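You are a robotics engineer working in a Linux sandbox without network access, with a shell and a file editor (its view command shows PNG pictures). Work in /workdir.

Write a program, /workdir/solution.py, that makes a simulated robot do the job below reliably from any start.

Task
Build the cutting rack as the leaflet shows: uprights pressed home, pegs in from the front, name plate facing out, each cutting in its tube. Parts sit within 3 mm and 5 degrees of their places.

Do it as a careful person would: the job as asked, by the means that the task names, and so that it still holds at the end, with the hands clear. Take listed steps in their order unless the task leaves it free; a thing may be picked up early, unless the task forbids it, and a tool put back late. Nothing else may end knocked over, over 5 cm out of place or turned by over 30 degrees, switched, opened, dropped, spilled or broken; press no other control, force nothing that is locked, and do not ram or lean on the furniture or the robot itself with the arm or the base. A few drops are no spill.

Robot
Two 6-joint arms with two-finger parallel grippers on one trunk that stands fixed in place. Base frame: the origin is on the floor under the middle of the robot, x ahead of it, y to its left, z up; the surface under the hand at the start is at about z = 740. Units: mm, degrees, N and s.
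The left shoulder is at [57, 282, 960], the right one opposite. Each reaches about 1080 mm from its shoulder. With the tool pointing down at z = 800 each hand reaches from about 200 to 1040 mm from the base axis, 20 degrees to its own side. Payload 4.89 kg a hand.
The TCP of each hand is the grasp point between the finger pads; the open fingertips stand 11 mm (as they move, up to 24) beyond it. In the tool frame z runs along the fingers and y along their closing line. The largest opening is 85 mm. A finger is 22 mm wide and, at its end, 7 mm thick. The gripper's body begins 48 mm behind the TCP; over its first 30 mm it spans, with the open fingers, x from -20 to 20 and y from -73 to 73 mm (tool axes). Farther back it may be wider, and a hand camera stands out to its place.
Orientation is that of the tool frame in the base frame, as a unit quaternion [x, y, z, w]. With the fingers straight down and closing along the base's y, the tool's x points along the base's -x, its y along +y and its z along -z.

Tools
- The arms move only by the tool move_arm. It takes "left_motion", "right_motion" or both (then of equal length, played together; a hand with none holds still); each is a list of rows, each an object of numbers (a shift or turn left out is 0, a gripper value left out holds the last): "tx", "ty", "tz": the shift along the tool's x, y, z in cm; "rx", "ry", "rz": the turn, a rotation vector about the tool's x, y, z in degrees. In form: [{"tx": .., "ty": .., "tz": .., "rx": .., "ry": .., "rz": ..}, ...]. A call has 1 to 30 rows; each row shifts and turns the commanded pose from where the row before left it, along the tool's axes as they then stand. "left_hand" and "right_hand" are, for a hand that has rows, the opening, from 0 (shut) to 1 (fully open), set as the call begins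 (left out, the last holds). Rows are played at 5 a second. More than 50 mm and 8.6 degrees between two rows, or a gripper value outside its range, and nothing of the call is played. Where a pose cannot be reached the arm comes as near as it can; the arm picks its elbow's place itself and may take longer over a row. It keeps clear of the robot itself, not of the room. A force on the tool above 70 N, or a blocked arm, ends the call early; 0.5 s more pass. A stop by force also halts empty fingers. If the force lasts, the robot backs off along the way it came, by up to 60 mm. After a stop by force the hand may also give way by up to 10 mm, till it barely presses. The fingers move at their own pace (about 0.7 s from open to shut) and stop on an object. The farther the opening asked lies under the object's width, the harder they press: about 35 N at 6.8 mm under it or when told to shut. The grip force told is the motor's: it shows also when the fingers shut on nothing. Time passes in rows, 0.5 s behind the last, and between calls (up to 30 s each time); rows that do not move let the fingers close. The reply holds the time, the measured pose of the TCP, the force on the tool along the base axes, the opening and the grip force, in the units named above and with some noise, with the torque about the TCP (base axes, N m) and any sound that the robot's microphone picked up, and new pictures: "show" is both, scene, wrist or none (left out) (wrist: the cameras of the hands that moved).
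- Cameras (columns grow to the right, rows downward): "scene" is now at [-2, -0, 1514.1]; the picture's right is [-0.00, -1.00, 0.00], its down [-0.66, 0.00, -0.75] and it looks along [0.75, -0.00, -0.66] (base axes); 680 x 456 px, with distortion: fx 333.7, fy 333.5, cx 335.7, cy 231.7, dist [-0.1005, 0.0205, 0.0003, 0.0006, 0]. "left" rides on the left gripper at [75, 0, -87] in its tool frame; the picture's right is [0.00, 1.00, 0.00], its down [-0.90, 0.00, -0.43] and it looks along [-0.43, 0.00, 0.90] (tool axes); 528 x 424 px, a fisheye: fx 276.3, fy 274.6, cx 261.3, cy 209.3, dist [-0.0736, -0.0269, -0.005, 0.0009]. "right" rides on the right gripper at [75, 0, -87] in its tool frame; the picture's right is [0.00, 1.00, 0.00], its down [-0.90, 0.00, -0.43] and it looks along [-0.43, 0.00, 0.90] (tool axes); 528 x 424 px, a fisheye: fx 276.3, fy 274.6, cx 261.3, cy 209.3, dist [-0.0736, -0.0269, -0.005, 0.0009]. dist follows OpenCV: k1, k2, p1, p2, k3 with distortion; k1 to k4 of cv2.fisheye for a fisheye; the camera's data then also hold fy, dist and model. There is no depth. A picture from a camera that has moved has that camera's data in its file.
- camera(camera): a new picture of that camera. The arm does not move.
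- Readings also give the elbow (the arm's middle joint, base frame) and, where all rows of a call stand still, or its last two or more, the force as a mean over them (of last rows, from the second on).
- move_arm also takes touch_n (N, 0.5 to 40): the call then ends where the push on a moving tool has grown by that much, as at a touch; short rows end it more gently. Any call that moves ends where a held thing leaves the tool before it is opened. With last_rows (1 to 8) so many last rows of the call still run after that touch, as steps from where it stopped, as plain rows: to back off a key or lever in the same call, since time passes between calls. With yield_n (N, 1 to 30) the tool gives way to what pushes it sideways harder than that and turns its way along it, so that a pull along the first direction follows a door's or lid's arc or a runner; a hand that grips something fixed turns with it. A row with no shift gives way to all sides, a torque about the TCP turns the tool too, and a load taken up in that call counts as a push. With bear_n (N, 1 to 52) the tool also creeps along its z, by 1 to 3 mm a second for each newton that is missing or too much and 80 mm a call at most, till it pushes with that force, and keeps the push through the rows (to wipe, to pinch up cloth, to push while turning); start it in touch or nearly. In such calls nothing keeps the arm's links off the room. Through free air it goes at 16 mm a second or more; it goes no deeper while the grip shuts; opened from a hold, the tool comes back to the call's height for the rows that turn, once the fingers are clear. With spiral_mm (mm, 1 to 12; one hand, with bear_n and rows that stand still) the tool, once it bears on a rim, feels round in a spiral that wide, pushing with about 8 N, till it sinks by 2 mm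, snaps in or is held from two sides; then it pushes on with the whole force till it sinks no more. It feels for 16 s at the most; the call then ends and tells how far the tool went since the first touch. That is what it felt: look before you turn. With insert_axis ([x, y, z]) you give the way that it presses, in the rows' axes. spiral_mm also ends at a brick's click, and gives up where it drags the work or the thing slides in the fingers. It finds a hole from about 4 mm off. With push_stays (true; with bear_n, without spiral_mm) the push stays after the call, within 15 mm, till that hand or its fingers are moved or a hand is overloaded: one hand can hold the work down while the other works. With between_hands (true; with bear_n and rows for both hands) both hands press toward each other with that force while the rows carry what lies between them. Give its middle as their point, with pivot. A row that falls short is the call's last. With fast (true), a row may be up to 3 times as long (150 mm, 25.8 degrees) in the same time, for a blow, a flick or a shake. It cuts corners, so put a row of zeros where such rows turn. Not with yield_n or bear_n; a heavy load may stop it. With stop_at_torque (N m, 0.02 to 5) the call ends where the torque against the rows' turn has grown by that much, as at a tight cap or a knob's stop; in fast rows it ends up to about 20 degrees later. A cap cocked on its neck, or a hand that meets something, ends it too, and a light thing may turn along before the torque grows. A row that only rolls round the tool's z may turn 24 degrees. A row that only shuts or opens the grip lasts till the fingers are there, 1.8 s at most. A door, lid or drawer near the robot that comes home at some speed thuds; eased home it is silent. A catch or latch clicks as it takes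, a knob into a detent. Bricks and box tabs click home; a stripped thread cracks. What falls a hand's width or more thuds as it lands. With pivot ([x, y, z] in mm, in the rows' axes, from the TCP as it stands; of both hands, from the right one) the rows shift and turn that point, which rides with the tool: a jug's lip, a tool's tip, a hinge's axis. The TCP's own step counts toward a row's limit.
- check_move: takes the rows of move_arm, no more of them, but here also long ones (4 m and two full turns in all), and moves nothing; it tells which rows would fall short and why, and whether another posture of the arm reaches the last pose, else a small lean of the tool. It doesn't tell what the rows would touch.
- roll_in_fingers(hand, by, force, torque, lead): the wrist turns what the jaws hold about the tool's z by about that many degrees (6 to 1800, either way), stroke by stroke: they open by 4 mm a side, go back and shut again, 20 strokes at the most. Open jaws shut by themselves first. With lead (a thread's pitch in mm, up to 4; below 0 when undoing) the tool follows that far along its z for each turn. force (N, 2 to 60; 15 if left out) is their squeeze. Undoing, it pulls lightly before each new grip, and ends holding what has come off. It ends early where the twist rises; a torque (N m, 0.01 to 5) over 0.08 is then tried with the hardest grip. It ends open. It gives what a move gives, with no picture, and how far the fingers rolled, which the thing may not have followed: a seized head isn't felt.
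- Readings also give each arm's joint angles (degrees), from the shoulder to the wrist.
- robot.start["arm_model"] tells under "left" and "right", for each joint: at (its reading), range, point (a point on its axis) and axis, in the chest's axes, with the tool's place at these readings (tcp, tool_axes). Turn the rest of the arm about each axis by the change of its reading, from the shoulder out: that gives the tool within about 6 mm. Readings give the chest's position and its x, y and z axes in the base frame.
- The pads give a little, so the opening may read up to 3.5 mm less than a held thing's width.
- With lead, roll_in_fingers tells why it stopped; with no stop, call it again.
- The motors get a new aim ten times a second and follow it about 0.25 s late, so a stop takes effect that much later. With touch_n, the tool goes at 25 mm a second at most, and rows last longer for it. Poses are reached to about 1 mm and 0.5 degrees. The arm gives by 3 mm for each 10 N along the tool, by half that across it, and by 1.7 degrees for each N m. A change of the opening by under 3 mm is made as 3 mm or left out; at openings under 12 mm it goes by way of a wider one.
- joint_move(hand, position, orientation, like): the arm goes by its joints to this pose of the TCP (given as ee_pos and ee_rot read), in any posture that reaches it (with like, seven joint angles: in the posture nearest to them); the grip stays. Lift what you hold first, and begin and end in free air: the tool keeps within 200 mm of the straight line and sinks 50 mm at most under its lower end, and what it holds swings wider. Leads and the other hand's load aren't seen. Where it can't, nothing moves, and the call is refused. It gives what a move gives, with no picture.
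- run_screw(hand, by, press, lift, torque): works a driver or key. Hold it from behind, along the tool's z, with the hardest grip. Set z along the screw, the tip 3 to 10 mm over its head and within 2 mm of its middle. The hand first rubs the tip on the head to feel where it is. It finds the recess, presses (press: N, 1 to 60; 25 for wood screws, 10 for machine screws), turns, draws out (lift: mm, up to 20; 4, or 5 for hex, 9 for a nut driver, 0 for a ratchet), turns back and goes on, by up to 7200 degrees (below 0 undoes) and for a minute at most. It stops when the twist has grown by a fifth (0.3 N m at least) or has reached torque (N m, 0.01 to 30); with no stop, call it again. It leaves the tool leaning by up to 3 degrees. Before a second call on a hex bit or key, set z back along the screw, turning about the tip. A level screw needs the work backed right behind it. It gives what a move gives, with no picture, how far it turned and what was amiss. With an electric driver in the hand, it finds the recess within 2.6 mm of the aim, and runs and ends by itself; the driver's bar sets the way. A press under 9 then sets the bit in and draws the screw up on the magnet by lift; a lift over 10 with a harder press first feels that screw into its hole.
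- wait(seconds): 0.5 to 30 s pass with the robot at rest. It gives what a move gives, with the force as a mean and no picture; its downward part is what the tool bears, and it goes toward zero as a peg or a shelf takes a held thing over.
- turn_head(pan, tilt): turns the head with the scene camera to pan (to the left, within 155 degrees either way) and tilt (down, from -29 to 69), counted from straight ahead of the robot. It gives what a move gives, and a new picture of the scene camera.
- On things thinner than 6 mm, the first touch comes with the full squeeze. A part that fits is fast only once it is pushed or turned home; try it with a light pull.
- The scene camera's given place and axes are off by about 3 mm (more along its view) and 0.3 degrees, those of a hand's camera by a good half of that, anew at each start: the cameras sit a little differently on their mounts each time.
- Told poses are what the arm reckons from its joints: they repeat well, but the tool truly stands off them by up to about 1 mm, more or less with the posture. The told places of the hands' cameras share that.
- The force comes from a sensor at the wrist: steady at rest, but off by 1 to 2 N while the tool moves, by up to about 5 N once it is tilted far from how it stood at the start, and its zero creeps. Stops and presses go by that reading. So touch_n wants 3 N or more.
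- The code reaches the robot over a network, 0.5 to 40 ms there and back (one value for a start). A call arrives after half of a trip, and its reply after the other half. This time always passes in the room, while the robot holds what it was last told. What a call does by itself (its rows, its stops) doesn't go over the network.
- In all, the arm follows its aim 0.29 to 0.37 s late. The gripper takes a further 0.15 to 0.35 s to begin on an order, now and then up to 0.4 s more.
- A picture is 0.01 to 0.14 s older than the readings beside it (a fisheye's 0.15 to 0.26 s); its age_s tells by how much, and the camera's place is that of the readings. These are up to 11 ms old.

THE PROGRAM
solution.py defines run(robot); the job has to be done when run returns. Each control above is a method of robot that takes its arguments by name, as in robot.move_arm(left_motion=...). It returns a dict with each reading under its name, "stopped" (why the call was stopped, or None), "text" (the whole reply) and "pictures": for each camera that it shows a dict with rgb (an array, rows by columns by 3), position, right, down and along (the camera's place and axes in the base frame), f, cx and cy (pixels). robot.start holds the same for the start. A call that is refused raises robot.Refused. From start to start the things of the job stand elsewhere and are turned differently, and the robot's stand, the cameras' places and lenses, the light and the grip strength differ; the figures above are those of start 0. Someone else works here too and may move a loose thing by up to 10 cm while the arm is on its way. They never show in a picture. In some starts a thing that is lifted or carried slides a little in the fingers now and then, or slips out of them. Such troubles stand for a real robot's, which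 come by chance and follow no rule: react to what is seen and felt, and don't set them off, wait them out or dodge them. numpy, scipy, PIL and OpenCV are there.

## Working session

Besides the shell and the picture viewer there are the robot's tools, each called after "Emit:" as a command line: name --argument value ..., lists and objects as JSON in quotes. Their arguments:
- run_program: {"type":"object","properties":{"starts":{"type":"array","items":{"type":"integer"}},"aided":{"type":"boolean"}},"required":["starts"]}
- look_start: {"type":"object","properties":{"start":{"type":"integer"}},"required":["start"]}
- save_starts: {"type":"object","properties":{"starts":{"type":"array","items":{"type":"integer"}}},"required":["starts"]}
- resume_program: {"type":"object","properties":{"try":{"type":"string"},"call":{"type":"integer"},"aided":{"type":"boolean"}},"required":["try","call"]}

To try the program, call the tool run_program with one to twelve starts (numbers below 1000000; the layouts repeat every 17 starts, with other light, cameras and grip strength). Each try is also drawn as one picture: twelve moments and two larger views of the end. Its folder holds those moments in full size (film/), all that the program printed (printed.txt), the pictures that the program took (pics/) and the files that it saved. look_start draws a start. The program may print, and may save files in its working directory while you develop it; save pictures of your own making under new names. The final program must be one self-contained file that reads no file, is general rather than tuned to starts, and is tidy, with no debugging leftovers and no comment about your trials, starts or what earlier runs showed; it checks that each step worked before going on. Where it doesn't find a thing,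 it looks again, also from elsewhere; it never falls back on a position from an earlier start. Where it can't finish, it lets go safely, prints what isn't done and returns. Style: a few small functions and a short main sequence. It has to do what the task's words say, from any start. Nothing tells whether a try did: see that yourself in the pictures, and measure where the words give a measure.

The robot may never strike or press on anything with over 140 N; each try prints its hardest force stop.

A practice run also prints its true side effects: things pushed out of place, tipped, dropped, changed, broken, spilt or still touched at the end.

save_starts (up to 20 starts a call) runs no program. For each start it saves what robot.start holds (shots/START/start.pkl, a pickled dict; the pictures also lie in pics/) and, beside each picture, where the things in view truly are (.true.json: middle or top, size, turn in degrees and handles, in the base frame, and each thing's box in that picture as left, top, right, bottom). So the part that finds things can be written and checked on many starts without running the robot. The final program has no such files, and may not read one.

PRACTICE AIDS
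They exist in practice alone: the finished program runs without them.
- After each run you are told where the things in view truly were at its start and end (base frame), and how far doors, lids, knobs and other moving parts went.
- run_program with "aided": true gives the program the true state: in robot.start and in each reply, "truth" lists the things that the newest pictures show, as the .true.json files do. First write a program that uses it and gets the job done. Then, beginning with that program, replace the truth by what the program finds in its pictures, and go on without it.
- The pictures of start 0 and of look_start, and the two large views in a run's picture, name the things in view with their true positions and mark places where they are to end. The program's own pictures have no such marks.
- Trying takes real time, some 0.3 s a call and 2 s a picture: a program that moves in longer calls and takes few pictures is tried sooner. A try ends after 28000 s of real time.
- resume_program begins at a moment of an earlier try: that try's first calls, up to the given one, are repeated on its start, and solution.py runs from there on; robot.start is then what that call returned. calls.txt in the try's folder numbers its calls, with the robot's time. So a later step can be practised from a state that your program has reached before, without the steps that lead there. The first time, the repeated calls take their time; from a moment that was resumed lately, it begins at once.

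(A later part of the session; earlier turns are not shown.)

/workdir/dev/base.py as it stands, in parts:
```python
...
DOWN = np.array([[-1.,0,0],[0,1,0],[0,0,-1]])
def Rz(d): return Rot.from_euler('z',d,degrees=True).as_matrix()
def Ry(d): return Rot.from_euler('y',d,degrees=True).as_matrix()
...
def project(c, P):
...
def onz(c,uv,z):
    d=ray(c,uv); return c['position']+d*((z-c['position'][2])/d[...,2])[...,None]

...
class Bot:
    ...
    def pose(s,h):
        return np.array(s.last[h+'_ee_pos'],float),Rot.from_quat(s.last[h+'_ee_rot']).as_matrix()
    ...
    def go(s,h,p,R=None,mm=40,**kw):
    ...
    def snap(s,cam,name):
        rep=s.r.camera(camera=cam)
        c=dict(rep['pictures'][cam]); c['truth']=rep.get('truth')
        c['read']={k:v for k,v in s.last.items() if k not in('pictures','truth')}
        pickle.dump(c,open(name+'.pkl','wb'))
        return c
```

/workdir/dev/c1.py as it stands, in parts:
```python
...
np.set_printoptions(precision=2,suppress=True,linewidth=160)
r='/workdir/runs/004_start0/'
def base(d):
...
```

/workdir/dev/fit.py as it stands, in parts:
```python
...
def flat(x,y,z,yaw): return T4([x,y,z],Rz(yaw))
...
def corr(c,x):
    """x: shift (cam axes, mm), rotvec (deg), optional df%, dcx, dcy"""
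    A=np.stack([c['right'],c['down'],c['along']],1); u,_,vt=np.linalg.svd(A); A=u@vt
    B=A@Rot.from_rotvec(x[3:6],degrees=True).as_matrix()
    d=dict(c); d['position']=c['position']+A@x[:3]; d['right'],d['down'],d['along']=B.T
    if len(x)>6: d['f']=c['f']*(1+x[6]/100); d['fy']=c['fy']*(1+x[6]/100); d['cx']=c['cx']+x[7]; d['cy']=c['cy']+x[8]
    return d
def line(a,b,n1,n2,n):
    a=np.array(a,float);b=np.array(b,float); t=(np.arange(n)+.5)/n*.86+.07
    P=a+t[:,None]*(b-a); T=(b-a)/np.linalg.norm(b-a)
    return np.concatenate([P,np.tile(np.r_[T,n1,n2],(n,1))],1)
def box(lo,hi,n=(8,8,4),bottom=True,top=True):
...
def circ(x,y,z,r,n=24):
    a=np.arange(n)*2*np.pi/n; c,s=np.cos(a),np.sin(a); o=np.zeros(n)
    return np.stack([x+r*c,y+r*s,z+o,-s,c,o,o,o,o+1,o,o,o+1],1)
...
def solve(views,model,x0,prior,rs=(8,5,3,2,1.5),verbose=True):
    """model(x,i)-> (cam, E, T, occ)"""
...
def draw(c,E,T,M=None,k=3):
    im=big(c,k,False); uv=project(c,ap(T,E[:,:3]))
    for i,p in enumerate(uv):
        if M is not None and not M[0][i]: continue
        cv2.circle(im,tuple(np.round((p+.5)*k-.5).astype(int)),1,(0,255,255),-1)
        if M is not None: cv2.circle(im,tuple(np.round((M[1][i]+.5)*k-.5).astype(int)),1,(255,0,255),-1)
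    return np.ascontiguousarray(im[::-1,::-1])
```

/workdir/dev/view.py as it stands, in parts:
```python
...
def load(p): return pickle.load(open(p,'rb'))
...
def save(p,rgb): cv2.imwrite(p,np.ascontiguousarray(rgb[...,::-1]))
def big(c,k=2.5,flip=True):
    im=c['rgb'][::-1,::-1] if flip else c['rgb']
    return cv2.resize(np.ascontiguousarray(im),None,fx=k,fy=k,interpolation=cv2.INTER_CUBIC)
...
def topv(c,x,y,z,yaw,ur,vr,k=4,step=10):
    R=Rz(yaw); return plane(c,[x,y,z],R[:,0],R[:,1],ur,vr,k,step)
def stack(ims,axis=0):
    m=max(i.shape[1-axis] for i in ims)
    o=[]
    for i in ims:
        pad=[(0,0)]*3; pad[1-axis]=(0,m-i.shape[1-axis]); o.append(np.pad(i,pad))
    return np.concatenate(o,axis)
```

View /workdir/tmp/L.png

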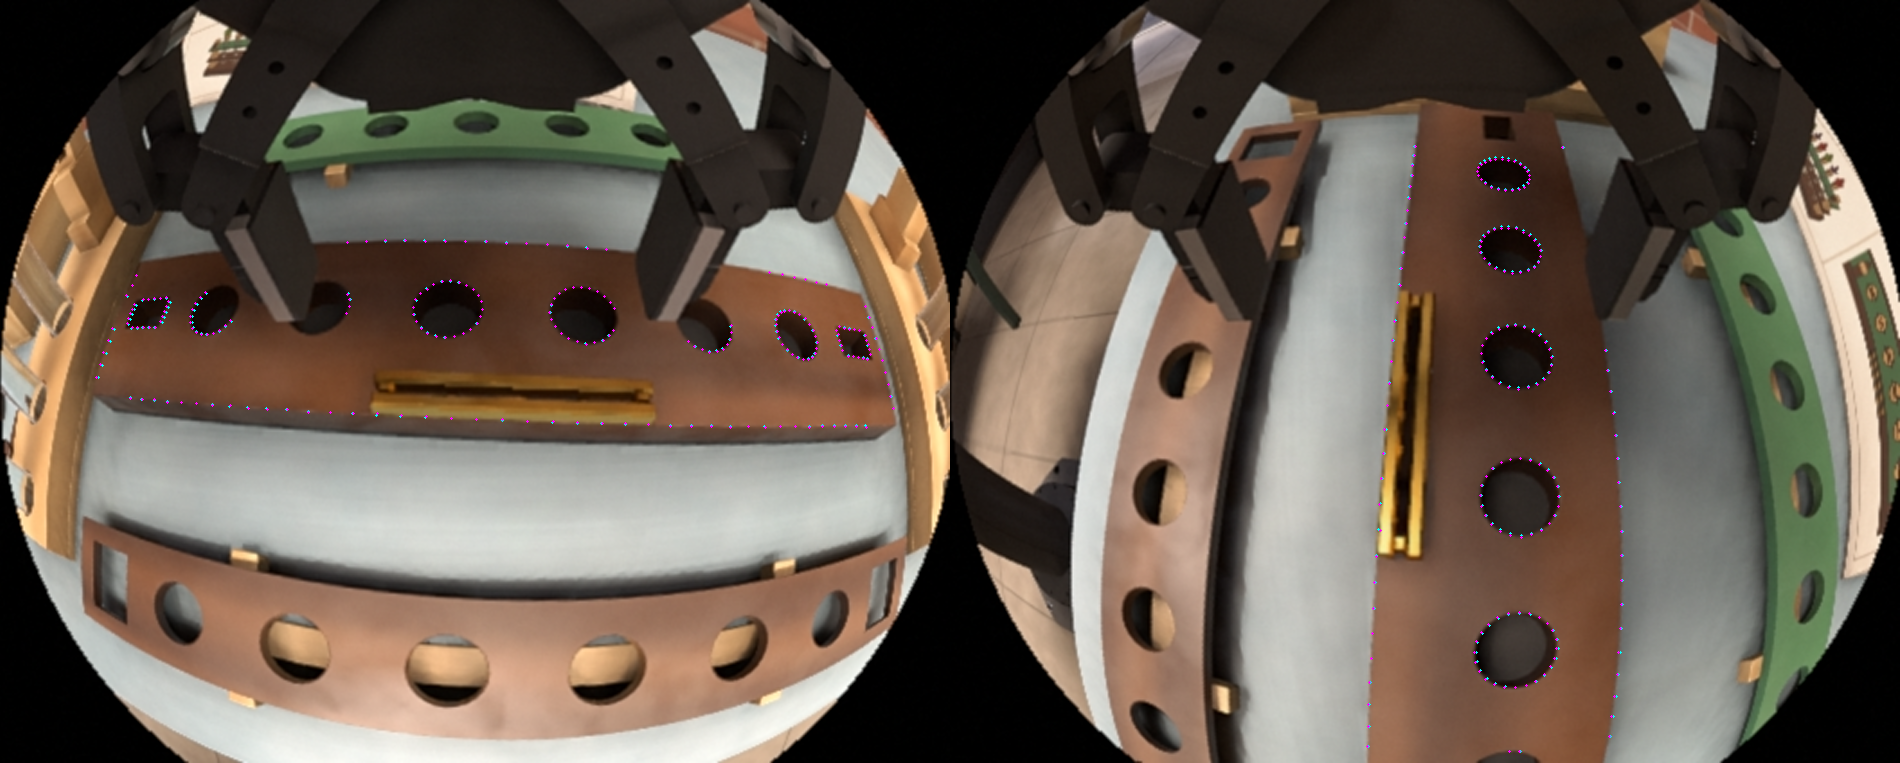

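```bash
cd /workdir; cat > dev/e3.py <<'E'
def show(b,tag,p=None):
    q,Q=b.pose('left'); print(tag,'t',b.last['clock'],q if p is None else np.round(q-p,1),np.round(Rot.from_matrix(Q@DOWN.T).as_rotvec(degrees=True),2),b.last['left_ft_force'])
def run(robot):
    b=Bot(robot)
    p=np.array([800,100,900.])
    b.go('left',p,DOWN)
    for i in range(5):
        b.last=robot.wait(seconds=.5); show(b,'wait',p)
    for i in range(4):
        b.last=robot.move_arm(left_motion=[{}]); show(b,'zero row',p)
    for i in range(6):
        b.last=robot.move_arm(left_motion=[{'ty':0.05}]); show(b,'+.5y',p)
    for i in range(6):
        b.last=robot.move_arm(left_motion=[{'tx':0.05},{},{}]); show(b,'-.5x',p)
    for i in range(6):
        b.go('left',p,DOWN)
        b.last=robot.wait(seconds=.5); show(b,'wait',p)
    for i in range(4):
        b.last=robot.move_arm(left_motion=[{'tz':-4}]*2); show(b,'up',p)
        b.last=robot.wait(seconds=.5); show(b,'wait',p)
        b.last=robot.move_arm(left_motion=[{'tz':4}]*2); show(b,'down',p)
        b.last=robot.wait(seconds=.5); show(b,'wait',p)
    print(b.last['text'])
    print({k:v for k,v in b.last.items() if k not in ('text','truth')})
    rep=robot.camera(camera='left'); print(rep.keys()); print(rep['text'])
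    rep=robot.check_move(left_motion=[{'tx':-30}]); print(rep)
    for i,(x,y,z,yaw) in enumerate([(820,70,930,0),(820,70,830,0),(820,70,900,45),(820,70,900,90),(820,70,830,90),(820,70,900,140),(820,70,900,40),(820,70,900,-45),(820,70,900,-90),(820,70,830,-90),(820,70,900,-140),(820,70,930,-40),(800,200,930,0),(820,0,930,0)]):
        b.go('left',[x,y,z],Rz(yaw)@DOWN)
        b.last=robot.wait(seconds=.7)
        b.snap('left',f'calL{i}')
    b.go('left',[650,400,1100],DOWN)
    for i,(x,y,z,yaw) in enumerate([(810,20,930,0),(810,20,830,0),(810,20,900,45),(810,20,900,90),(810,20,830,90),(810,20,900,140),(810,20,900,40),(810,20,900,-45),(810,20,900,-90),(810,20,830,-90),(810,20,900,-140),(810,20,930,-40),(800,-100,930,0),(780,80,930,0)]):
        b.go('right',[x,y,z],Rz(yaw)@DOWN)
        b.last=robot.wait(seconds=.7)
        b.snap('right',f'calR{i}')
    b.go('right',[700,-380,1000],DOWN)
    for n,(x,y,z,yaw,pitch) in enumerate([(790,-375,900,0,0),(712,-373,840,0,30),(700,-400,860,40,20),(700,-350,860,-40,20)]):
        b.go('right',[x,y,z],Rz(yaw)@Ry(-pitch)@DOWN)
        b.last=robot.wait(seconds=.7)
        b.snap('right',f'plate{n}')
E
cat dev/base.py dev/e3.py > solution.py
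```

```text
(no output)
```

Emit:
run_program --starts '[0]'

```text
start 0: the program ran to its end; ended at 158 s after 150 calls; force stops 0; side effects: none; picture: runs/005_start0/film.png
truly, at the start (base frame, mm): rack base middle [846.0, 56.0, 756.0], turned -93.0 degrees; locking peg middle [785.0, 388.0, 749.0], turned -108.0 degrees; locking peg middle [818.0, 463.0, 749.0], turned -63.0 degrees; dark rail middle [720.0, 54.0, 756.0], turned -93.0 degrees; green rail middle [988.0, 46.0, 756.0], turned -90.0 degrees; rooting tube middle [752.0, 315.0, 808.0], turned -90.0 degrees; pothos cutting middle [818.0, -329.0, 812.0], turned -107.0 degrees; rooting tube middle [807.0, 315.0, 808.0], turned -90.0 degrees; inch plant cutting middle [1016.0, 458.0, 812.0], turned -85.0 degrees; rooting tube middle [862.0, 316.0, 808.0], turned -90.0 degrees; coleus cutting middle [897.0, 447.0, 812.0], turned -85.0 degrees; rooting tube middle [745.0, -208.0, 808.0], turned -94.0 degrees; pothos cutting middle [933.0, -364.0, 812.0], turned -107.0 degrees; rooting tube middle [800.0, -212.0, 808.0], turned -94.0 degrees; inch plant cutting middle [956.0, 452.0, 812.0], turned -85.0 degrees; rooting tube middle [854.0, -216.0, 808.0], turned -94.0 degrees
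truly, at the end (base frame, mm): rack base middle [846.0, 56.0, 756.0], turned -93.0 degrees; locking peg middle [785.0, 388.0, 749.0], turned -108.0 degrees; locking peg middle [818.0, 463.0, 749.0], turned -63.0 degrees; dark rail middle [720.0, 54.0, 756.0], turned -93.0 degrees; green rail middle [988.0, 46.0, 756.0], turned -90.0 degrees; rooting tube middle [752.0, 315.0, 808.0], turned -90.0 degrees; pothos cutting middle [818.0, -329.0, 812.0], turned -107.0 degrees; rooting tube middle [807.0, 315.0, 808.0], turned -90.0 degrees; inch plant cutting middle [1016.0, 458.0, 812.0], turned -85.0 degrees; rooting tube middle [862.0, 316.0, 808.0], turned -90.0 degrees; coleus cutting middle [897.0, 447.0, 812.0], turned -85.0 degrees; rooting tube middle [745.0, -208.0, 808.0], turned -94.0 degrees; pothos cutting middle [933.0, -364.0, 812.0], turned -107.0 degrees; rooting tube middle [800.0, -212.0, 808.0], turned -94.0 degrees; inch plant cutting middle [956.0, 452.0, 812.0], turned -85.0 degrees; rooting tube middle [854.0, -216.0, 808.0], turned -94.0 degrees
.5  0.4] rot [ 0.11 -0.11  0.  ] F [-0.4, -0.1, 0.6] J [21.6, 62.3, 0.0, 40.3, 102.7, 89.9, 21.5] t 102.5
right go [810  20 900] err [ 0.7  0.6 -1.1] rot [-0.21 -0.09  0.13] F [-0.7, 0.0, 0.4] J [21.6, 60.3, 0.0, 34.0, 94.3, 90.2, -23.5] t 105.5
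right go [810  20 900] err [ 0.4  0.4 -0.2] rot [-0.16  0.    0.  ] F [-0.2, 0.7, 0.3] J [21.6, 60.3, 0.0, 33.9, 94.1, 90.1, -68.4] t 108.7
right go [810  20 830] err [-0.6 -0.5  0.1] rot [-0.16  0.   -0.16] F [-0.9, 1.0, 1.4] J [21.5, 62.3, 0.0, 40.2, 102.4, 90.1, -68.4] t 110.9
right go [810  20 900] err [0.3 0.3 0.2] rot [ 0.22 -0.08  0.74] F [-1.1, 0.4, 0.1] J [21.5, 60.0, 0.0, 34.5, 94.6, 89.8, -119.2] t 114.1
right go [810  20 900] err [ 0.8  0.  -0.1] rot [ 0.15 -0.07 -0.38] F [-0.4, 0.3, 0.3] J [21.5, 60.1, 0.0, 34.3, 94.5, 89.9, -18.2] t 118.5
right go [810  20 900] err [-0.3  0.1 -0.1] rot [-0.04 -0.11 -0.13] F [-0.6, 1.1, 1.1] J [21.6, 60.0, 0.0, 34.6, 94.6, 90.0, 66.6] t 122.6
right go [810  20 900] err [-0.2  0.2  0.2] rot [ 0.    0.   -0.49] F [-0.5, 0.7, -0.2] J [21.6, 60.0, 0.0, 34.4, 94.4, 90.0, 112.0] t 125.6
right go [810  20 830] err [-0.1  0.3 -0.5] rot [-0.08  0.24  0.32] F [-0.3, 0.6, 0.5] J [21.6, 62.6, 0.0, 39.7, 102.1, 90.0, 111.3] t 127.8
right go [810  20 900] err [-0.5  0.2  0.5] rot [ 0.22  0.08 -0.38] F [-0.5, -0.5, 0.2] J [21.5, 59.8, 0.0, 34.7, 94.6, 89.8, 161.9] t 131.1
right go [810  20 930] err [-0.1 -0.1 -0.2] rot [ 0.07 -0.15  0.01] F [-1.1, 0.7, 0.0] J [21.5, 59.6, 0.0, 30.8, 90.6, 90.1, 61.5] t 135.5
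right go [ 800 -100  930] err [0.5 0.  0.4] rot [ 0.   -0.23  0.23] F [-1.5, -0.1, 0.6] J [13.8, 47.0, 0.0, 54.4, 101.6, 90.1, 13.6] t 138.5
right go [780  80 930] err [-0.5  0.   0.2] rot [-0.34  0.34  0.11] F [-1.3, 0.8, 0.2] J [26.1, 62.4, 0.0, 25.3, 87.2, 90.2, 26.0] t 141.3
right go [ 700 -380 1000] err [-0.9 -1.2 -2. ] rot [0.34 0.   0.23] F [-0.6, 0.5, 0.1] J [-8.7, 20.9, 0.0, 86.5, 107.4, 89.7, -8.9] t 145.6
right go [ 790 -375  900] err [0.3 0.1 0.3] rot [-0.23 -0.34 -0.34] F [-1.4, 0.4, 0.4] J [-7.0, 37.5, 0.0, 75.9, 113.7, 90.2, -6.6] t 147.0
right go [ 712 -373  840] err [-0.3 -0.4  0.3] rot [0.22 0.09 0.06] F [-1.0, 2.2, -2.1] J [-9.6, 30.0, 0.0, 116.5, 176.0, 85.0, -8.4] t 149.6
right go [ 700 -400  860] err [-0.6 -0.1 -0.2] rot [ 0.1  -0.07  0.04] F [0.8, 0.2, -0.9] J [-16.8, 25.7, 0.0, 109.0, 146.0, 73.2, -55.1] t 152.6
right go [ 700 -350  860] err [ 0.1 -0.2  0.1] rot [ 0.11 -0.37  0.28] F [-1.7, 2.1, -1.6] J [-1.2, 27.9, 0.0, 106.9, 150.9, 102.2, 37.0] t 156.4
```

```bash
cd /workdir; head -56 runs/005_start0/printed.txt | cut -c1-100; sed -n 57,110p runs/005_start0/printed.txt | grep -v "^left go" | cut -c1-900; cd dev; sed -i 's#runs/004_start0#runs/005_start0#; s#for i in range(7)\]+.*#for i in range(14)]#' c1.py; python3 c1.py
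```

```text
left go [800. 100. 900.] err [-0.4  0.2 -0.8] rot [0.11 0.23 0.  ] F [0.2, 0.3, 0.1] J [13.8, 48.2, 
wait t 3.2 [-0.6  0.  -0.1] [0.   0.   0.11] [0.0, 0.2, -0.1]
wait t 4.2 [-0.6  0.1 -0.2] [0.   0.   0.11] [0.1, 0.3, 0.0]
wait t 5.3 [-0.5  0.1 -0.2] [0.   0.   0.11] [0.0, 0.2, 0.1]
wait t 6.3 [-0.6  0.1 -0.2] [0.   0.   0.11] [-0.3, 0.6, 0.1]
wait t 7.3 [-0.5  0.1 -0.1] [0.   0.   0.11] [0.2, 0.3, -0.1]
zero row t 8.1 [-0.6  0.1 -0.2] [0.   0.   0.11] [0.5, 0.4, 0.0]
zero row t 8.9 [-0.6  0.1 -0.2] [0.   0.   0.11] [0.3, 0.2, -0.3]
zero row t 9.7 [-0.5  0.1 -0.1] [0.   0.   0.11] [0.0, 0.0, -0.3]
zero row t 10.5 [-0.6  0.1 -0.1] [0.   0.   0.11] [0.0, 0.0, 0.0]
+.5y t 11.2 [-0.3  1.   0. ] [0. 0. 0.] [0.1, 0.2, -0.8]
+.5y t 12.0 [-0.4  1.   0. ] [0. 0. 0.] [0.2, 0.2, -0.4]
+.5y t 12.8 [-0.3  2.1 -0.2] [0. 0. 0.] [0.2, 0.2, -0.1]
+.5y t 13.6 [-0.4  2.1 -0.1] [0. 0. 0.] [0.2, -0.2, -0.2]
+.5y t 14.4 [-0.5  2.9 -0.2] [0. 0. 0.] [0.2, 0.1, -0.5]
+.5y t 15.2 [-0.6  3.  -0.2] [0. 0. 0.] [0.3, -0.4, -0.5]
-.5x t 16.4 [-0.6  3.  -0.2] [0. 0. 0.] [0.1, 0.0, -0.4]
-.5x t 17.6 [-1.4  3.1  0. ] [0. 0. 0.] [0.4, -0.2, -0.4]
-.5x t 18.8 [-1.4  3.2  0. ] [0. 0. 0.] [0.2, 0.1, -0.2]
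-.5x t 20.0 [-2.5  3.1  0. ] [0. 0. 0.] [0.5, 0.3, -0.4]
-.5x t 21.2 [-2.5  3.2  0. ] [0. 0. 0.] [0.2, -0.1, -0.4]
-.5x t 22.4 [-3.2  3.   0. ] [0. 0. 0.] [0.2, 0.1, -0.6]
left go [800. 100. 900.] err [-0.4  0.1 -0.9] rot [0. 0. 0.] F [-0.1, 0.7, 0.0] J [13.8, 48.2, 0.0, 
wait t 24.2 [-0.3  0.1 -0.8] [0. 0. 0.] [0.1, 0.7, 0.3]
left go [800. 100. 900.] err [-0.1 -0.1  0.4] rot [0. 0. 0.] F [0.1, 0.7, 0.3] J [13.8, 48.1, 0.0, 5
wait t 26.0 [ 0.  -0.1  0.3] [0. 0. 0.] [0.0, 0.2, 0.3]
left go [800. 100. 900.] err [ 0.  -0.1  0.3] rot [0. 0. 0.] F [0.2, 0.6, 0.2] J [13.8, 48.1, 0.0, 5
wait t 27.8 [ 0.  -0.1  0.3] [0. 0. 0.] [0.3, 0.5, 0.0]
left go [800. 100. 900.] err [ 0.  -0.1  0.3] rot [0. 0. 0.] F [0.5, 0.2, 0.1] J [13.8, 48.1, 0.0, 5
wait t 29.6 [ 0.  -0.1  0.3] [0. 0. 0.] [0.3, 0.9, 0.0]
left go [800. 100. 900.] err [ 0.  -0.1  0.3] rot [0. 0. 0.] F [0.3, 0.4, 0.1] J [13.8, 48.1, 0.0, 5
wait t 31.4 [ 0.  -0.1  0.3] [0. 0. 0.] [0.5, 0.7, 0.4]
left go [800. 100. 900.] err [ 0.2  0.9 -0.7] rot [0. 0. 0.] F [0.3, 0.2, -0.3] J [13.7, 48.1, 0.0, 
wait t 33.2 [ 0.1  0.9 -0.7] [0. 0. 0.] [0.4, -0.1, -0.3]
up t 34.2 [ 0.7  0.8 78.9] [0. 0. 0.] [0.1, -0.1, -0.8]
wait t 35.2 [ 0.2  1.1 79.6] [0. 0. 0.] [0.6, 0.5, 0.0]
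down t 36.2 [ 0.1  1.1 -0.9] [0. 0. 0.] [-0.6, -0.2, -0.1]
wait t 37.2 [ 0.1  1.1 -0.6] [0. 0. 0.] [-0.8, -0.1, 0.1]
up t 38.2 [ 0.3  1.  79. ] [0. 0. 0.] [-0.1, 0.3, -0.5]
wait t 39.2 [ 0.2  0.9 79.2] [0. 0. 0.] [-0.2, 0.5, -0.6]
down t 40.2 [ 0.4  0.9 -0.6] [0. 0. 0.] [-0.2, 0.3, 0.5]
wait t 41.2 [ 0.4  0.9 -0.5] [0. 0. 0.] [0.0, 0.4, 0.4]
up t 42.2 [ 0.5  0.8 79.5] [0. 0. 0.] [0.2, 0.5, -0.7]
wait t 43.2 [ 0.4  0.8 79.2] [0. 0. 0.] [0.2, 0.1, -0.5]
down t 44.2 [ 0.7  0.8 -0.5] [0. 0. 0.] [0.2, 0.3, 0.2]
wait t 45.2 [ 0.7  0.9 -0.3] [0. 0. 0.] [0.1, 0.7, -0.2]
up t 46.2 [ 0.7  0.8 79.4] [0. 0. 0.] [0.1, 0.4, -0.3]
wait t 47.2 [ 0.6  0.8 79.2] [0. 0. 0.] [-0.1, 0.3, -0.3]
down t 48.2 [-0.2  0.7 -1. ] [0. 0. 0.] [0.0, -0.2, 0.1]
wait t 49.3 [-0.1  0.7 -0.9] [0. 0. 0.] [0.5, 0.0, -0.2]
clock: 49.3
left_ee_pos: [799.9, 100.7, 899.1]
left_ee_rot: [0.0, 1.0, 0.0, 0.0]
left_ft_force: [0.5, 0.0, -0.2]
left_mean force: [0.3, 0.15, -0.03]
left_torque: [0.0, 0.05, 0.01]
left_opening: 85.2
left_grip_force: 0.0
left_joint angles: [13.7, 48.1, 0.0, 57.1, 105.2, 90.0, 13.8]
left_elbow: [365.1, 338.1, 1244.1]
right_ee_pos: [678.6, -229.4, 1007.6]
right_ee_rot: [0.0, 1.0, 0.001, 0.001]
right_ft_force: [-0.8, 0.4, 0.8]
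right_mean force: [-0.89, 0.85, 0.87]
right_torque: [-0.06, -0.11, 0.02]
right_opening: 85.2
right_grip_force: 0.0
right_joint angles: [5.2, 21.5, 0.0, 84.2, 105.7, 89.9, 5.1]
right_elbow: [214.1, -399.0, 1355.0]
chest position: [0.1, -0.0, 959.9]
chest axes: [[1.0, 0.0, 0.0], [0.0, 1.0, 0.0], [0.0, 0.0, 1.0]]
head pan, tilt: [0.0, 41.5]
{'stopped': None, 'clock': 49.3, 'left_ee_pos': [799.9, 100.7, 899.1], 'left_ee_rot': [0.0, 1.0, 0.0, 0.0], 'left_ft_force': [0.5, 0.0, -0.2], 'left_mean force': [0.3, 0.15, -0.03], 'left_torque': [0.0, 0.05, 0.01], 'left_opening': 85.2, 'left_grip_force': 0.0, 'left_joint angles': [13.7, 48.1, 0.0, 57.1, 105.2, 90.0, 13.8], 'left_elbow': [365.1, 338.1, 1244.1], 'right_ee_pos': [678.6, -229.4, 1007.6], 'right_ee_rot': [0.0, 1.0, 0.001, 0.001], 'right_ft_force': [-0.8, 0.4, 0.8], 'right_mean force': [-0.89, 0.85, 0.87], 'right_torque': [-0.06, -0.11, 0.02], 'right_opening': 85.2, 'right_grip_force': 0.0, 'right_joint angles': [5.2, 21.5, 0.0, 84.2, 105.7, 89.9, 5.1], 'right_elbow': [214.1, -399.0, 1355.0], 'chest position': [0.1, -0.0, 959.9], 'chest axes': [[1.0, 0.0, 0.0], [0.0, 1.0, 0.0], [0.0, 0.0, 1.0]], 'head pan, tilt': [0.0, 41.5], 'pictures': {}}
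dict_keys(['stopped', 'text', 'taken', 'pictures'])
taken
{'stopped': None, 'text': 'left hand would fall short: row 1 (row 1: joint 3 at its end (1 is at the shoulder); short by 191.0 mm and 0.0 degrees; no clear posture reaches the last pose from here)', 'left hand would fall short': 'row 1 (row 1: joint 3 at its end (1 is at the shoulder); short by 191.0 mm and 0.0 degrees; no clear posture reaches the last pose from here)', 'pictures': {}}
right go [810  20 930] err [-0.3 -0.4  0.1] rot [0.11 0.   0.  ] F [-0.4, 1.1, 0.0] J [21.5, 59.5, 0.0, 31.0, 90.6, 89.9, 21.5] t 99.2
right go [810  20 830] err [-0.4  0.5  0.4] rot [ 0.11 -0.11  0.  ] F [-0.4, -0.1, 0.6] J [21.6, 62.3, 0.0, 40.3, 102.7, 89.9, 21.5] t 102.5
right go [810  20 900] err [ 0.7  0.6 -1.1] rot [-0.21 -0.09  0.13] F [-0.7, 0.0, 0.4] J [21.6, 60.3, 0.0, 34.0, 94.3, 90.2, -23.5] t 105.5
right go [810  20 900] err [ 0.4  0.4 -0.2] rot [-0.16  0.    0.  ] F [-0.2, 0.7, 0.3] J [21.6, 60.3, 0.0, 33.9, 94.1, 90.1, -68.4] t 108.7
right go [810  20 830] err [-0.6 -0.5  0.1] rot [-0.16  0.   -0.16] F [-0.9, 1.0, 1.4] J [21.5, 62.3, 0.0, 40.2, 102.4, 90.1, -68.4] t 110.9
right go [810  20 900] err [0.3 0.3 0.2] rot [ 0.22 -0.08  0.74] F [-1.1, 0.4, 0.1] J [21.5, 60.0, 0.0, 34.5, 94.6, 89.8, -119.2] t 114.1
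right go [810  20 900] err [ 0.8  0.  -0.1] rot [ 0.15 -0.07 -0.38] F [-0.4, 0.3, 0.3] J [21.5, 60.1, 0.0, 34.3, 94.5, 89.9, -18.2] t 118.5
right go [810  20 900] err [-0.3  0.1 -0.1] rot [-0.04 -0.11 -0.13] F [-0.6, 1.1, 1.1] J [21.6, 60.0, 0.0, 34.6, 94.6, 90.0, 66.6] t 122.6
right go [810  20 900] err [-0.2  0.2  0.2] rot [ 0.    0.   -0.49] F [-0.5, 0.7, -0.2] J [21.6, 60.0, 0.0, 34.4, 94.4, 90.0, 112.0] t 125.6
right go [810  20 830] err [-0.1  0.3 -0.5] rot [-0.08  0.24  0.32] F [-0.3, 0.6, 0.5] J [21.6, 62.6, 0.0, 39.7, 102.1, 90.0, 111.3] t 127.8
right go [810  20 900] err [-0.5  0.2  0.5] rot [ 0.22  0.08 -0.38] F [-0.5, -0.5, 0.2] J [21.5, 59.8, 0.0, 34.7, 94.6, 89.8, 161.9] t 131.1
right go [810  20 930] err [-0.1 -0.1 -0.2] rot [ 0.07 -0.15  0.01] F [-1.1, 0.7, 0.0] J [21.5, 59.6, 0.0, 30.8, 90.6, 90.1, 61.5] t 135.5
right go [ 800 -100  930] err [0.5 0.  0.4] rot [ 0.   -0.23  0.23] F [-1.5, -0.1, 0.6] J [13.8, 47.0, 0.0, 54.4, 101.6, 90.1, 13.6] t 138.5
right go [780  80 930] err [-0.5  0.   0.2] rot [-0.34  0.34  0.11] F [-1.3, 0.8, 0.2] J [26.1, 62.4, 0.0, 25.3, 87.2, 90.2, 26.0] t 141.3
right go [ 700 -380 1000] err [-0.9 -1.2 -2. ] rot [0.34 0.   0.23] F [-0.6, 0.5, 0.1] J [-8.7, 20.9, 0.0, 86.5, 107.4, 89.7, -8.9] t 145.6
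right go [ 790 -375  900] err [0.3 0.1 0.3] rot [-0.23 -0.34 -0.34] F [-1.4, 0.4, 0.4] J [-7.0, 37.5, 0.0, 75.9, 113.7, 90.2, -6.6] t 147.0
right go [ 712 -373  840] err [-0.3 -0.4  0.3] rot [0.22 0.09 0.06] F [-1.0, 2.2, -2.1] J [-9.6, 30.0, 0.0, 116.5, 176.0, 85.0, -8.4] t 149.6
right go [ 700 -400  860] err [-0.6 -0.1 -0.2] rot [ 0.1  -0.07  0.04] F [0.8, 0.2, -0.9] J [-16.8, 25.7, 0.0, 109.0, 146.0, 73.2, -55.1] t 152.6
right go [ 700 -350  860] err [ 0.1 -0.2  0.1] rot [ 0.11 -0.37  0.28] F [-1.7, 2.1, -1.6] J [-1.2, 27.9, 0.0, 106.9, 150.9, 102.2, 37.0] t 156.4
n 3367 mad px 0.159
left [-1.19  0.97 -1.56 -0.17  0.26  0.06  0.    0.    0.  ] [846.09  56.2  -92.61] [ 24.     4.97  13.06  52.   174.95  26.65  16.68 199.79  39.91]
n 3366 mad px 0.153
left [-1.26  0.97 -0.99 -0.17  0.38  0.06 -0.2   0.45 -0.  ] [846.09  56.21 -92.6 ] [ 24.     4.96  13.05  52.   175.04  26.69  16.7  199.93  39.9 ]
  view 0 [846.21  56.25 739.95 -92.6 ]
  view 1 [846.    56.39 740.23 -92.62]
  view 2 [846.13  56.48 739.77 -92.61]
  view 3 [846.16  56.29 739.78 -92.65]
  view 4 [846.04  56.14 740.21 -92.66]
  view 5 [846.19  56.16 739.84 -92.59]
  view 6 [846.2   56.35 739.79 -92.62]
  view 7 [845.81  56.16 740.24 -92.64]
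  view 8 [846.19  56.01 740.06 -92.63]
  view 9 [846.18  56.17 740.22 -92.62]
  view 10 [846.03  56.33 739.77 -92.57]
  view 11 [845.8   56.08 740.04 -92.63]
  view 12 [846.15  56.01 739.73 -92.57]
  view 13 [845.96  56.09 740.06 -92.6 ]
n 3348 mad px 0.174
right [ 2.02 -0.32 -1.21 -0.27  0.08 -0.16  0.    0.    0.  ] [846.22  56.63 -92.52] [ 24.     4.96  13.05  52.   174.9   26.68  16.63 199.74  39.91]
n 3349 mad px 0.172
right [ 2.   -0.27 -1.17 -0.36  0.21 -0.14 -0.01  0.55  0.46] [846.22  56.63 -92.52] [ 24.     4.96  13.05  52.   174.91  26.69  16.64 199.75  39.91]
  view 0 [846.01  56.55 739.75 -92.5 ]
  view 1 [846.36  56.81 740.36 -92.56]
  view 2 [846.21  56.7  739.79 -92.55]
  view 3 [846.3   56.72 740.22 -92.57]
  view 4 [846.16  56.66 740.13 -92.55]
  view 5 [846.39  56.59 739.78 -92.46]
  view 6 [846.44  56.64 739.72 -92.54]
  view 7 [846.15  56.69 739.98 -92.51]
  view 8 [846.26  56.52 739.74 -92.54]
  view 9 [846.25  56.6  740.16 -92.51]
  view 10 [846.1   56.54 739.54 -92.46]
  view 11 [846.22  56.63 739.96 -92.52]
  view 12 [846.04  56.46 740.46 -92.55]
  view 13 [846.26  56.58 739.92 -92.51]
```

```bash
cd /workdir; python3 - <<'E'
import sys; sys.path.insert(0,'/workdir/dev')
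from fit import *
cal=load('/workdir/tmp/cal0.pkl')
r='/workdir/runs/005_start0/'
V=[corr(load(r+f'plate{i}.pkl'),cal['right']) for i in range(4)]
a=[big(c,3.5)[500:1200,450:1400] for c in V]
save('/workdir/tmp/a.png',stack([stack(a[:2],1),stack(a[2:],1)]))
b=[]
for n,h in (('calL1','left'),('calL4','left'),('calL9','left')):
    c=corr(load(r+n+'.pkl'),cal[h])
    b.append(stack([topv(c,846.1,56.2,z,-92.6,(-60,60),(-48,-15),k=8,step=5) for z in (764,772)],1))
save('/workdir/tmp/b.png',stack(b))
E
```

```text
(no output)
```

View /workdir/tmp/a.png

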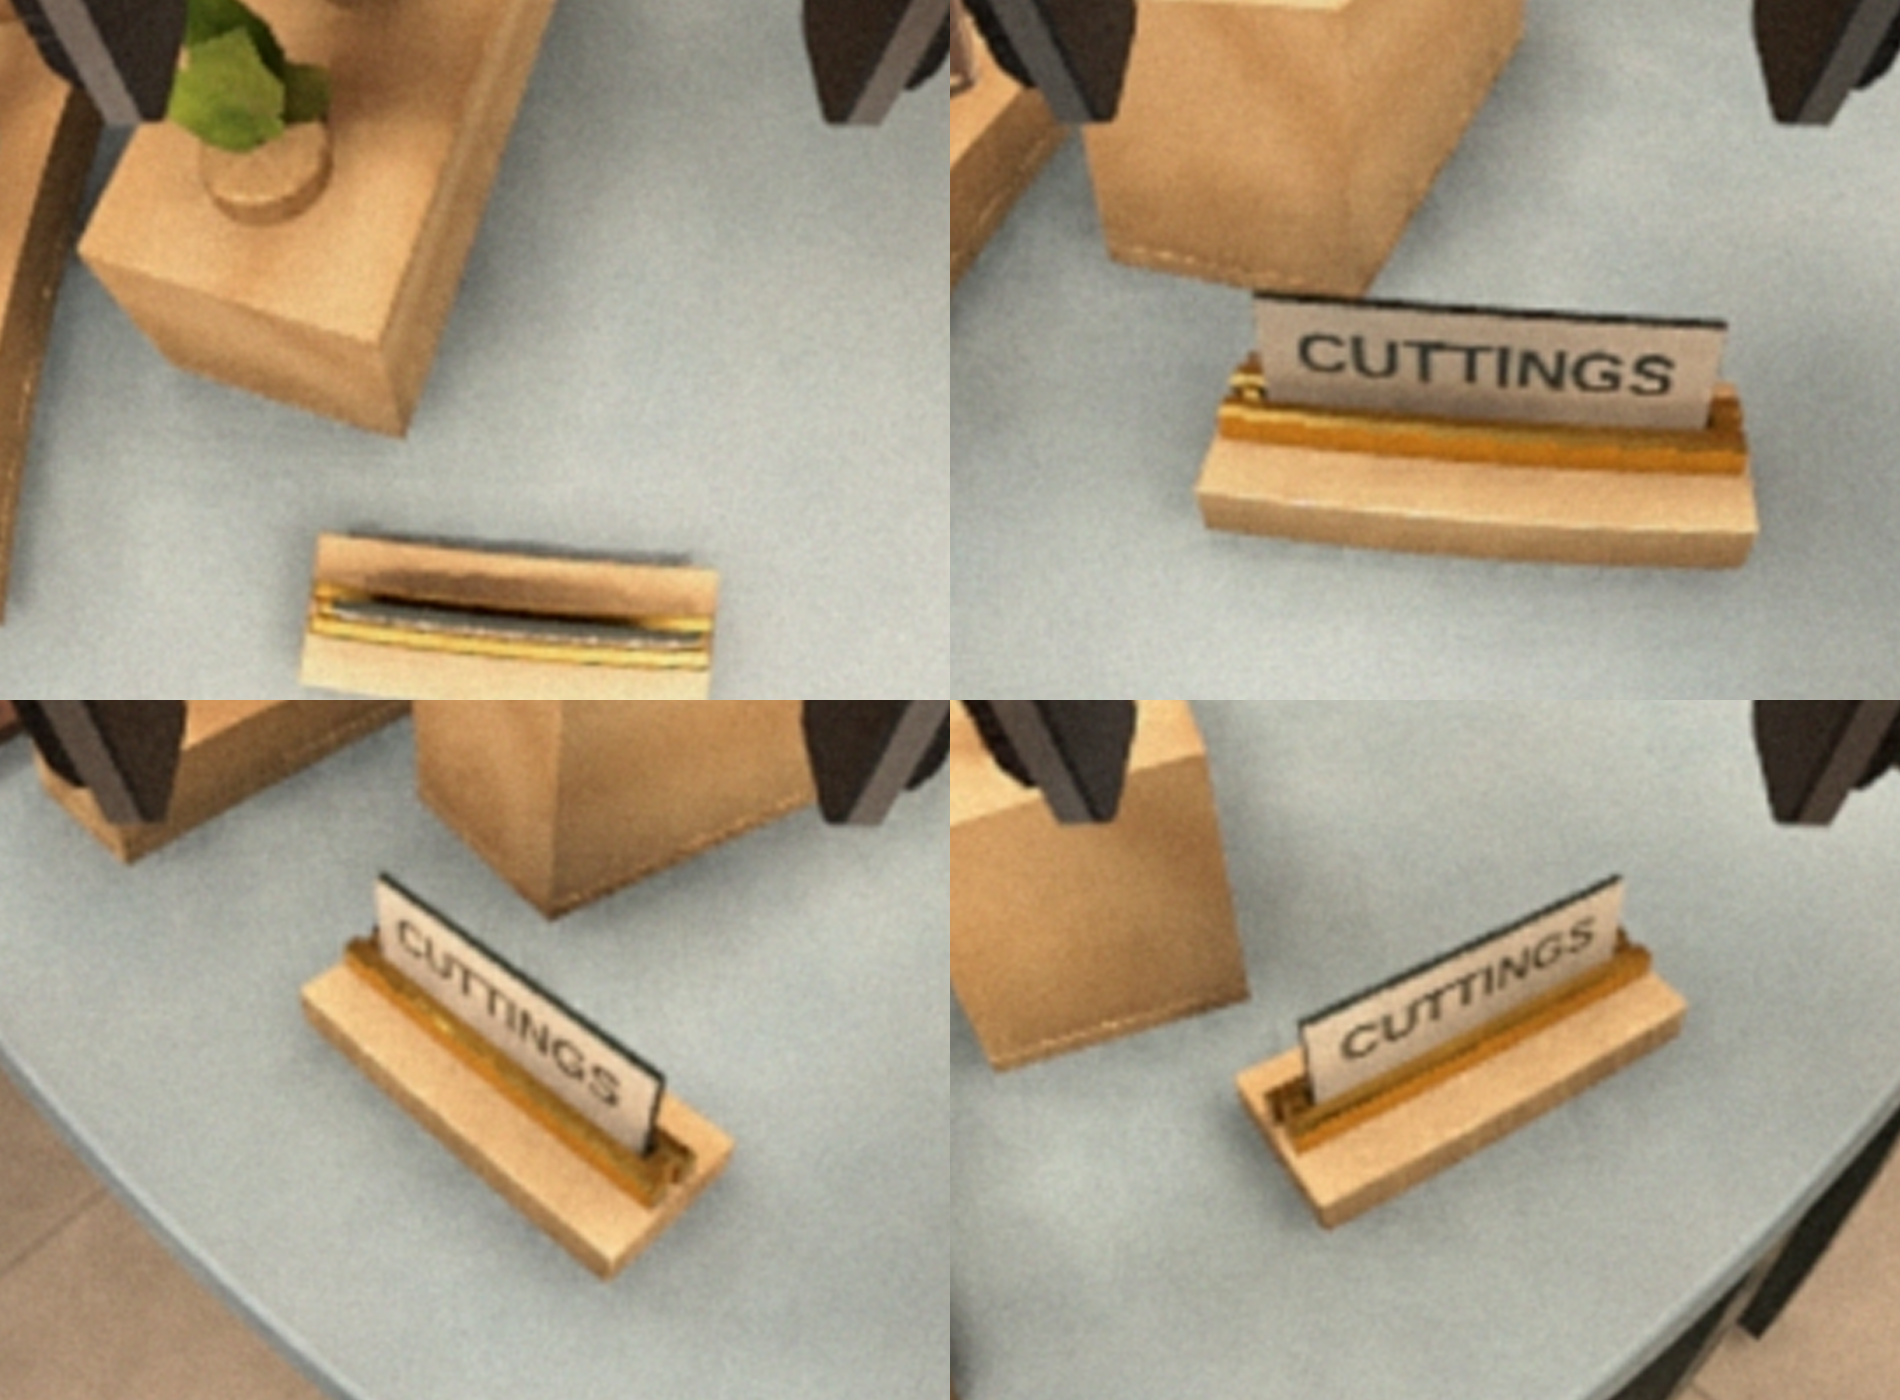

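View /workdir/tmp/b.png

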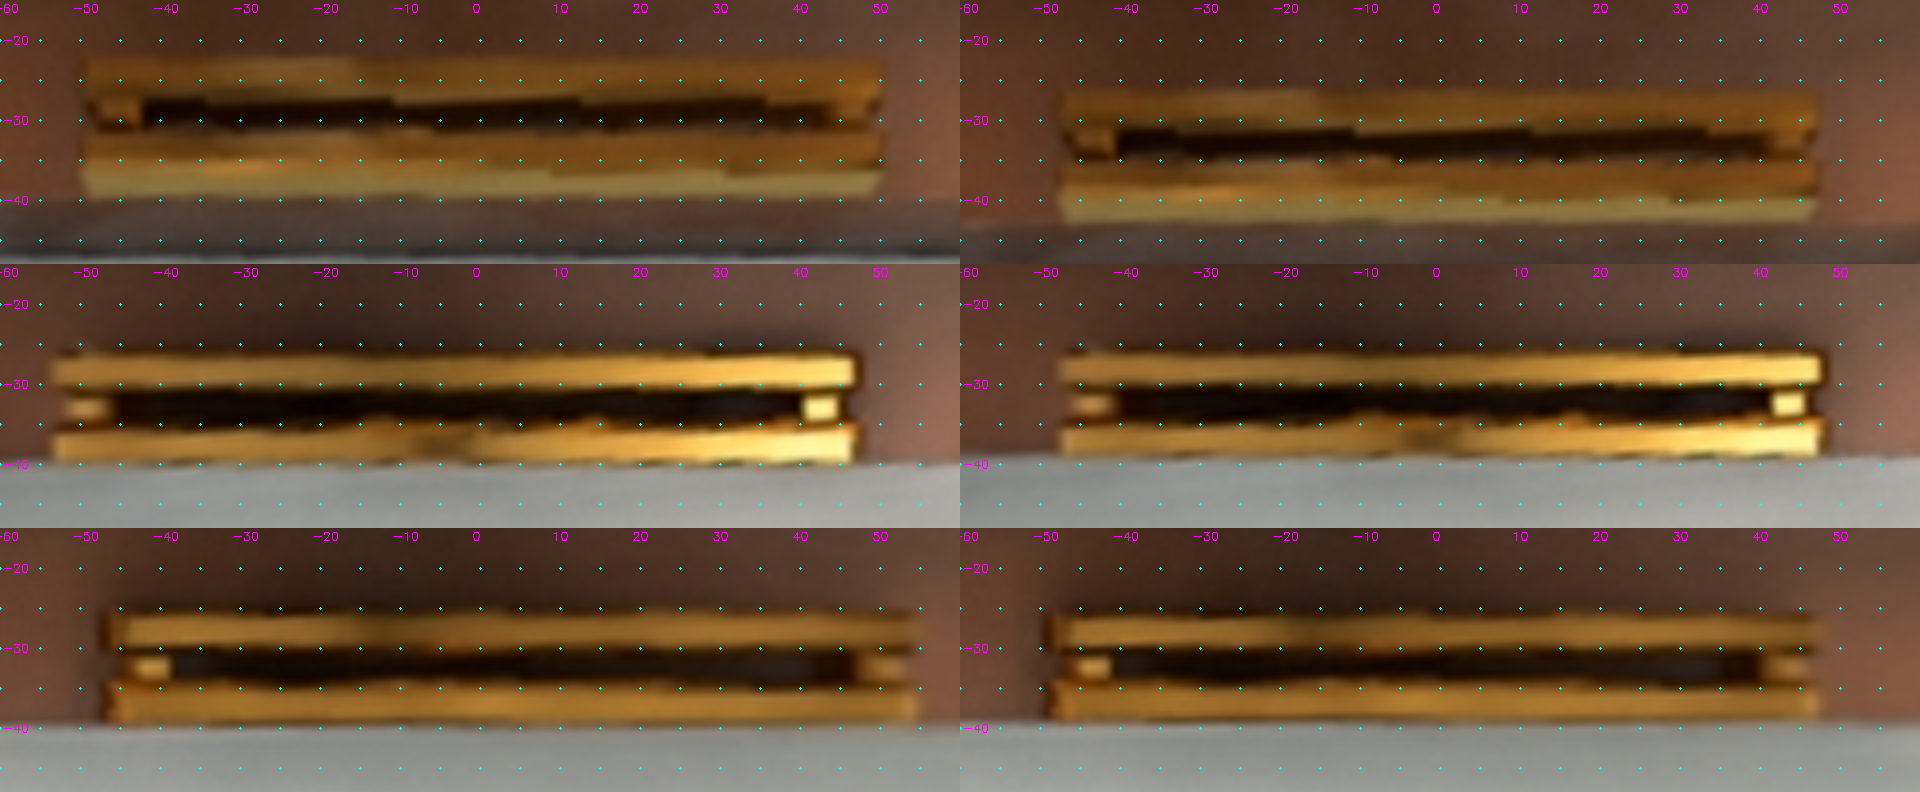

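```bash
cd /workdir/dev; cat > c2.py <<'E'
from fit import *
np.set_printoptions(precision=2,suppress=True,linewidth=160)
cal=load('/workdir/tmp/cal0.pkl')
def L(run,n,h): return corr(load(f'/workdir/runs/{run}_start0/{n}.pkl'),cal[h])
def crop(im,c,P,k,w=160):
    uv=project(c,P); x=int((528-uv[0])*k); y=int((424-uv[1])*k); im=np.pad(im,((600,600),(600,600),(0,0))); return im[y+600-w:y+600+w,x+600-w:x+600+w]
rows=[]
# plate
V=[L('005',f'plate{i}','right') for i in range(4)]
def m(x,i):
    a,b,h,pw,pt,ph,dx,dy=x[3:]
    T=flat(x[0],x[1],740,x[2]); bx=[((-a,-b,0),(a,b,h)),((dx-pw,dy-pt,h+8),(dx+pw,dy+pt,ph)),((-47,-6.5,h),(47,6.5,h+8))]
    return V[i],np.concatenate([box(*bx[0],(16,8,3)),box(*bx[1],(16,0,6),bottom=False)]),T,[(T,*b) for b in bx]
for c in V[1:]: print([onz(c,[528-(450+u/1)/3.5,424-(500+v)/3.5],740) for u,v in {1:[(255,528),(798,568)],2:[(303,315),(610,578)],3:[(375,528),(735,315)]}[[id(v) for v in V].index(id(c))]])
x,M=solve(4,m,[728,-375,-96,50,18,10,40,1.5,40,0,0],[5]*3+[3]*8,rs=(12,8,5,3,2,1.5)); print('plate',x)
rows.append(stack([crop(draw(*m(x,i)[:3],M[i],3),V[i],np.array([x[0],x[1],760]),3,240) for i in range(4)],1))
# holder + upright
V=[L('004',n,'left') for n in ('upL0','upL1','upL2','cutL0','cutL1')]+[L('003',n,'left') for n in ('top2','top3','top4')]
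def m(x,i):
    x0,x1,w,h,u,uw,d1,h1,d2,h2,d3,h3,hz,hw,hh=x[3:18]
    T=flat(x[0],x[1],740,x[2]); bx=[((x0,-w,0),(x1,w,h)),((u-d1,-uw,h),(u+d1,uw,h1)),((u-d2,-uw,h1),(u+d2,uw,h2)),((u-d3,-uw,h2),(u+d3,uw,h3))]
    q=[(u-d3,-hw,hz-hh),(u-d3,hw,hz-hh),(u-d3,hw,hz+hh),(u-d3,-hw,hz+hh)]
    E=[box(*bx[0],(30,8,3))]+[box(*b,(5,5,6),bottom=False) for b in bx[1:]]+[line(q[k],q[(k+1)%4],[-1,0,0],[-1,0,0],4) for k in range(4)]
    return corr(V[i],np.r_[x[18+2*i:20+2*i],0,0,0,0]),np.concatenate(E),T,[(T,*b) for b in bx]
x,M=solve(len(V),m,[807,315,0.5,-80,168,33,34,137,13,24,58,16,100,8,132,120,6.5,6.5]+[0]*16,[.3]*3+[3]*15+[.7]*16,rs=(6,5,3,2,1.5)); print('holder',x)
rows.append(stack([crop(draw(*m(x,i)[:3],M[i],3),V[i],np.array([940,315,810]),3,240) for i in range(4)],1))
# block
V=[L('004',n,'left') for n in ('upL0','upL1','cutL0','cutL1','upL2')]+[L('003',n,'left') for n in ('top2','top3','top4')]
def m(x,i):
    l,w,h,r,hc=x[3:8]
    T=flat(x[0],x[1],740,x[2]); bx=[((-l,-w,0),(l,w,h))]
    E=[box(*bx[0],(20,8,8))]+[circ(60*k,0,hc,r) for k in(-1,0,1)]
    return corr(V[i],np.r_[x[8+2*i:10+2*i],0,0,0,0]),np.concatenate(E),T,[(T,*b) for b in bx]
x,M=solve(len(V),m,[956,452,5,90,32,70,14,80]+[0]*16,[.5]*3+[3]*5+[.7]*16,rs=(10,6,5,3,2,1.5)); print('block',x)
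rows.append(stack([crop(draw(*m(x,i)[:3],M[i],3),V[i],np.array([920,450,800]),3,240) for i in range(4)],1))
V=[L('004',n,'left') for n in ('peg0','peg1','cutL1')]+[L('003',n,'left') for n in ('top2','top3','top4')]
def m(x,i):
    hl,hw,hh,sw,s0,s1,e=x[6:13]; k=i%2; i//=2
    T=flat(x[3*k],x[3*k+1],740,x[3*k+2]); bx=[((-24,-hw,0),(-24+hl,hw,hh)),((-24+hl,-sw,s0),(e,sw,s1))]
    E=[box(*b,(6,5,4)) for b in bx]
    return corr(V[i],np.r_[x[13+2*i:15+2*i],0,0,0,0]),np.concatenate(E),T,[(T,*b) for b in bx]
x,M=solve(12,m,[785,388,-18,818,463,27,18,10,18,6,3,15,24]+[0]*12,[1]*6+[3]*7+[.7]*12,rs=(4,3,2,1.5)); print('peg',x)
rows.append(stack([crop(draw(*m(x,i)[:3],M[i],5),V[i//2],np.array([x[i%2*3],x[i%2*3+1],750]),5,240) for i in range(4)],1))
save('/workdir/tmp/a.png',stack(rows))
E
python3 c2.py
```

```text
[array([ 714.34, -328.22,  740.  ]), array([ 703.36, -428.76,  740.  ])]
[array([ 714.51, -325.94,  740.  ]), array([ 704.3 , -426.93,  740.  ])]
[array([ 715.  , -329.65,  740.  ]), array([ 706.38, -434.52,  740.  ])]
n 394 mad px 0.203
plate [ 727.37 -380.57  -96.32   49.73   19.76   11.31   39.64    0.03   41.91    0.06   -1.2 ]
n 954 mad px 0.3
holder [806.99 315.3    0.42 -81.47 169.75  32.94  29.91 135.5   13.6   24.46  58.47  14.1  100.68   8.36 131.49 120.04   6.8    4.9    0.03  -0.61   0.11  -0.17
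  -0.14  -0.14  -0.43   0.46   0.18  -0.08  -0.24  -0.1   -0.11   0.33  -0.28   0.03]
n 924 mad px 0.341
block [956.34 452.31   5.18  89.61  34.91  74.85  14.23  77.28   0.01  -0.36   0.48   0.32  -0.33   0.18   0.3   -0.04  -0.1   -0.35  -0.     0.2   -0.32  -0.37
  -0.24  -0.11]
n 645 mad px 0.283
peg [784.94 388.08 -17.65 818.31 463.23  26.96  17.41   9.53  17.42   6.04   0.25  11.73  22.65   0.32  -0.33  -0.21   0.38   0.29   0.07  -0.23  -0.12  -0.
   0.14  -0.03  -0.24]
```

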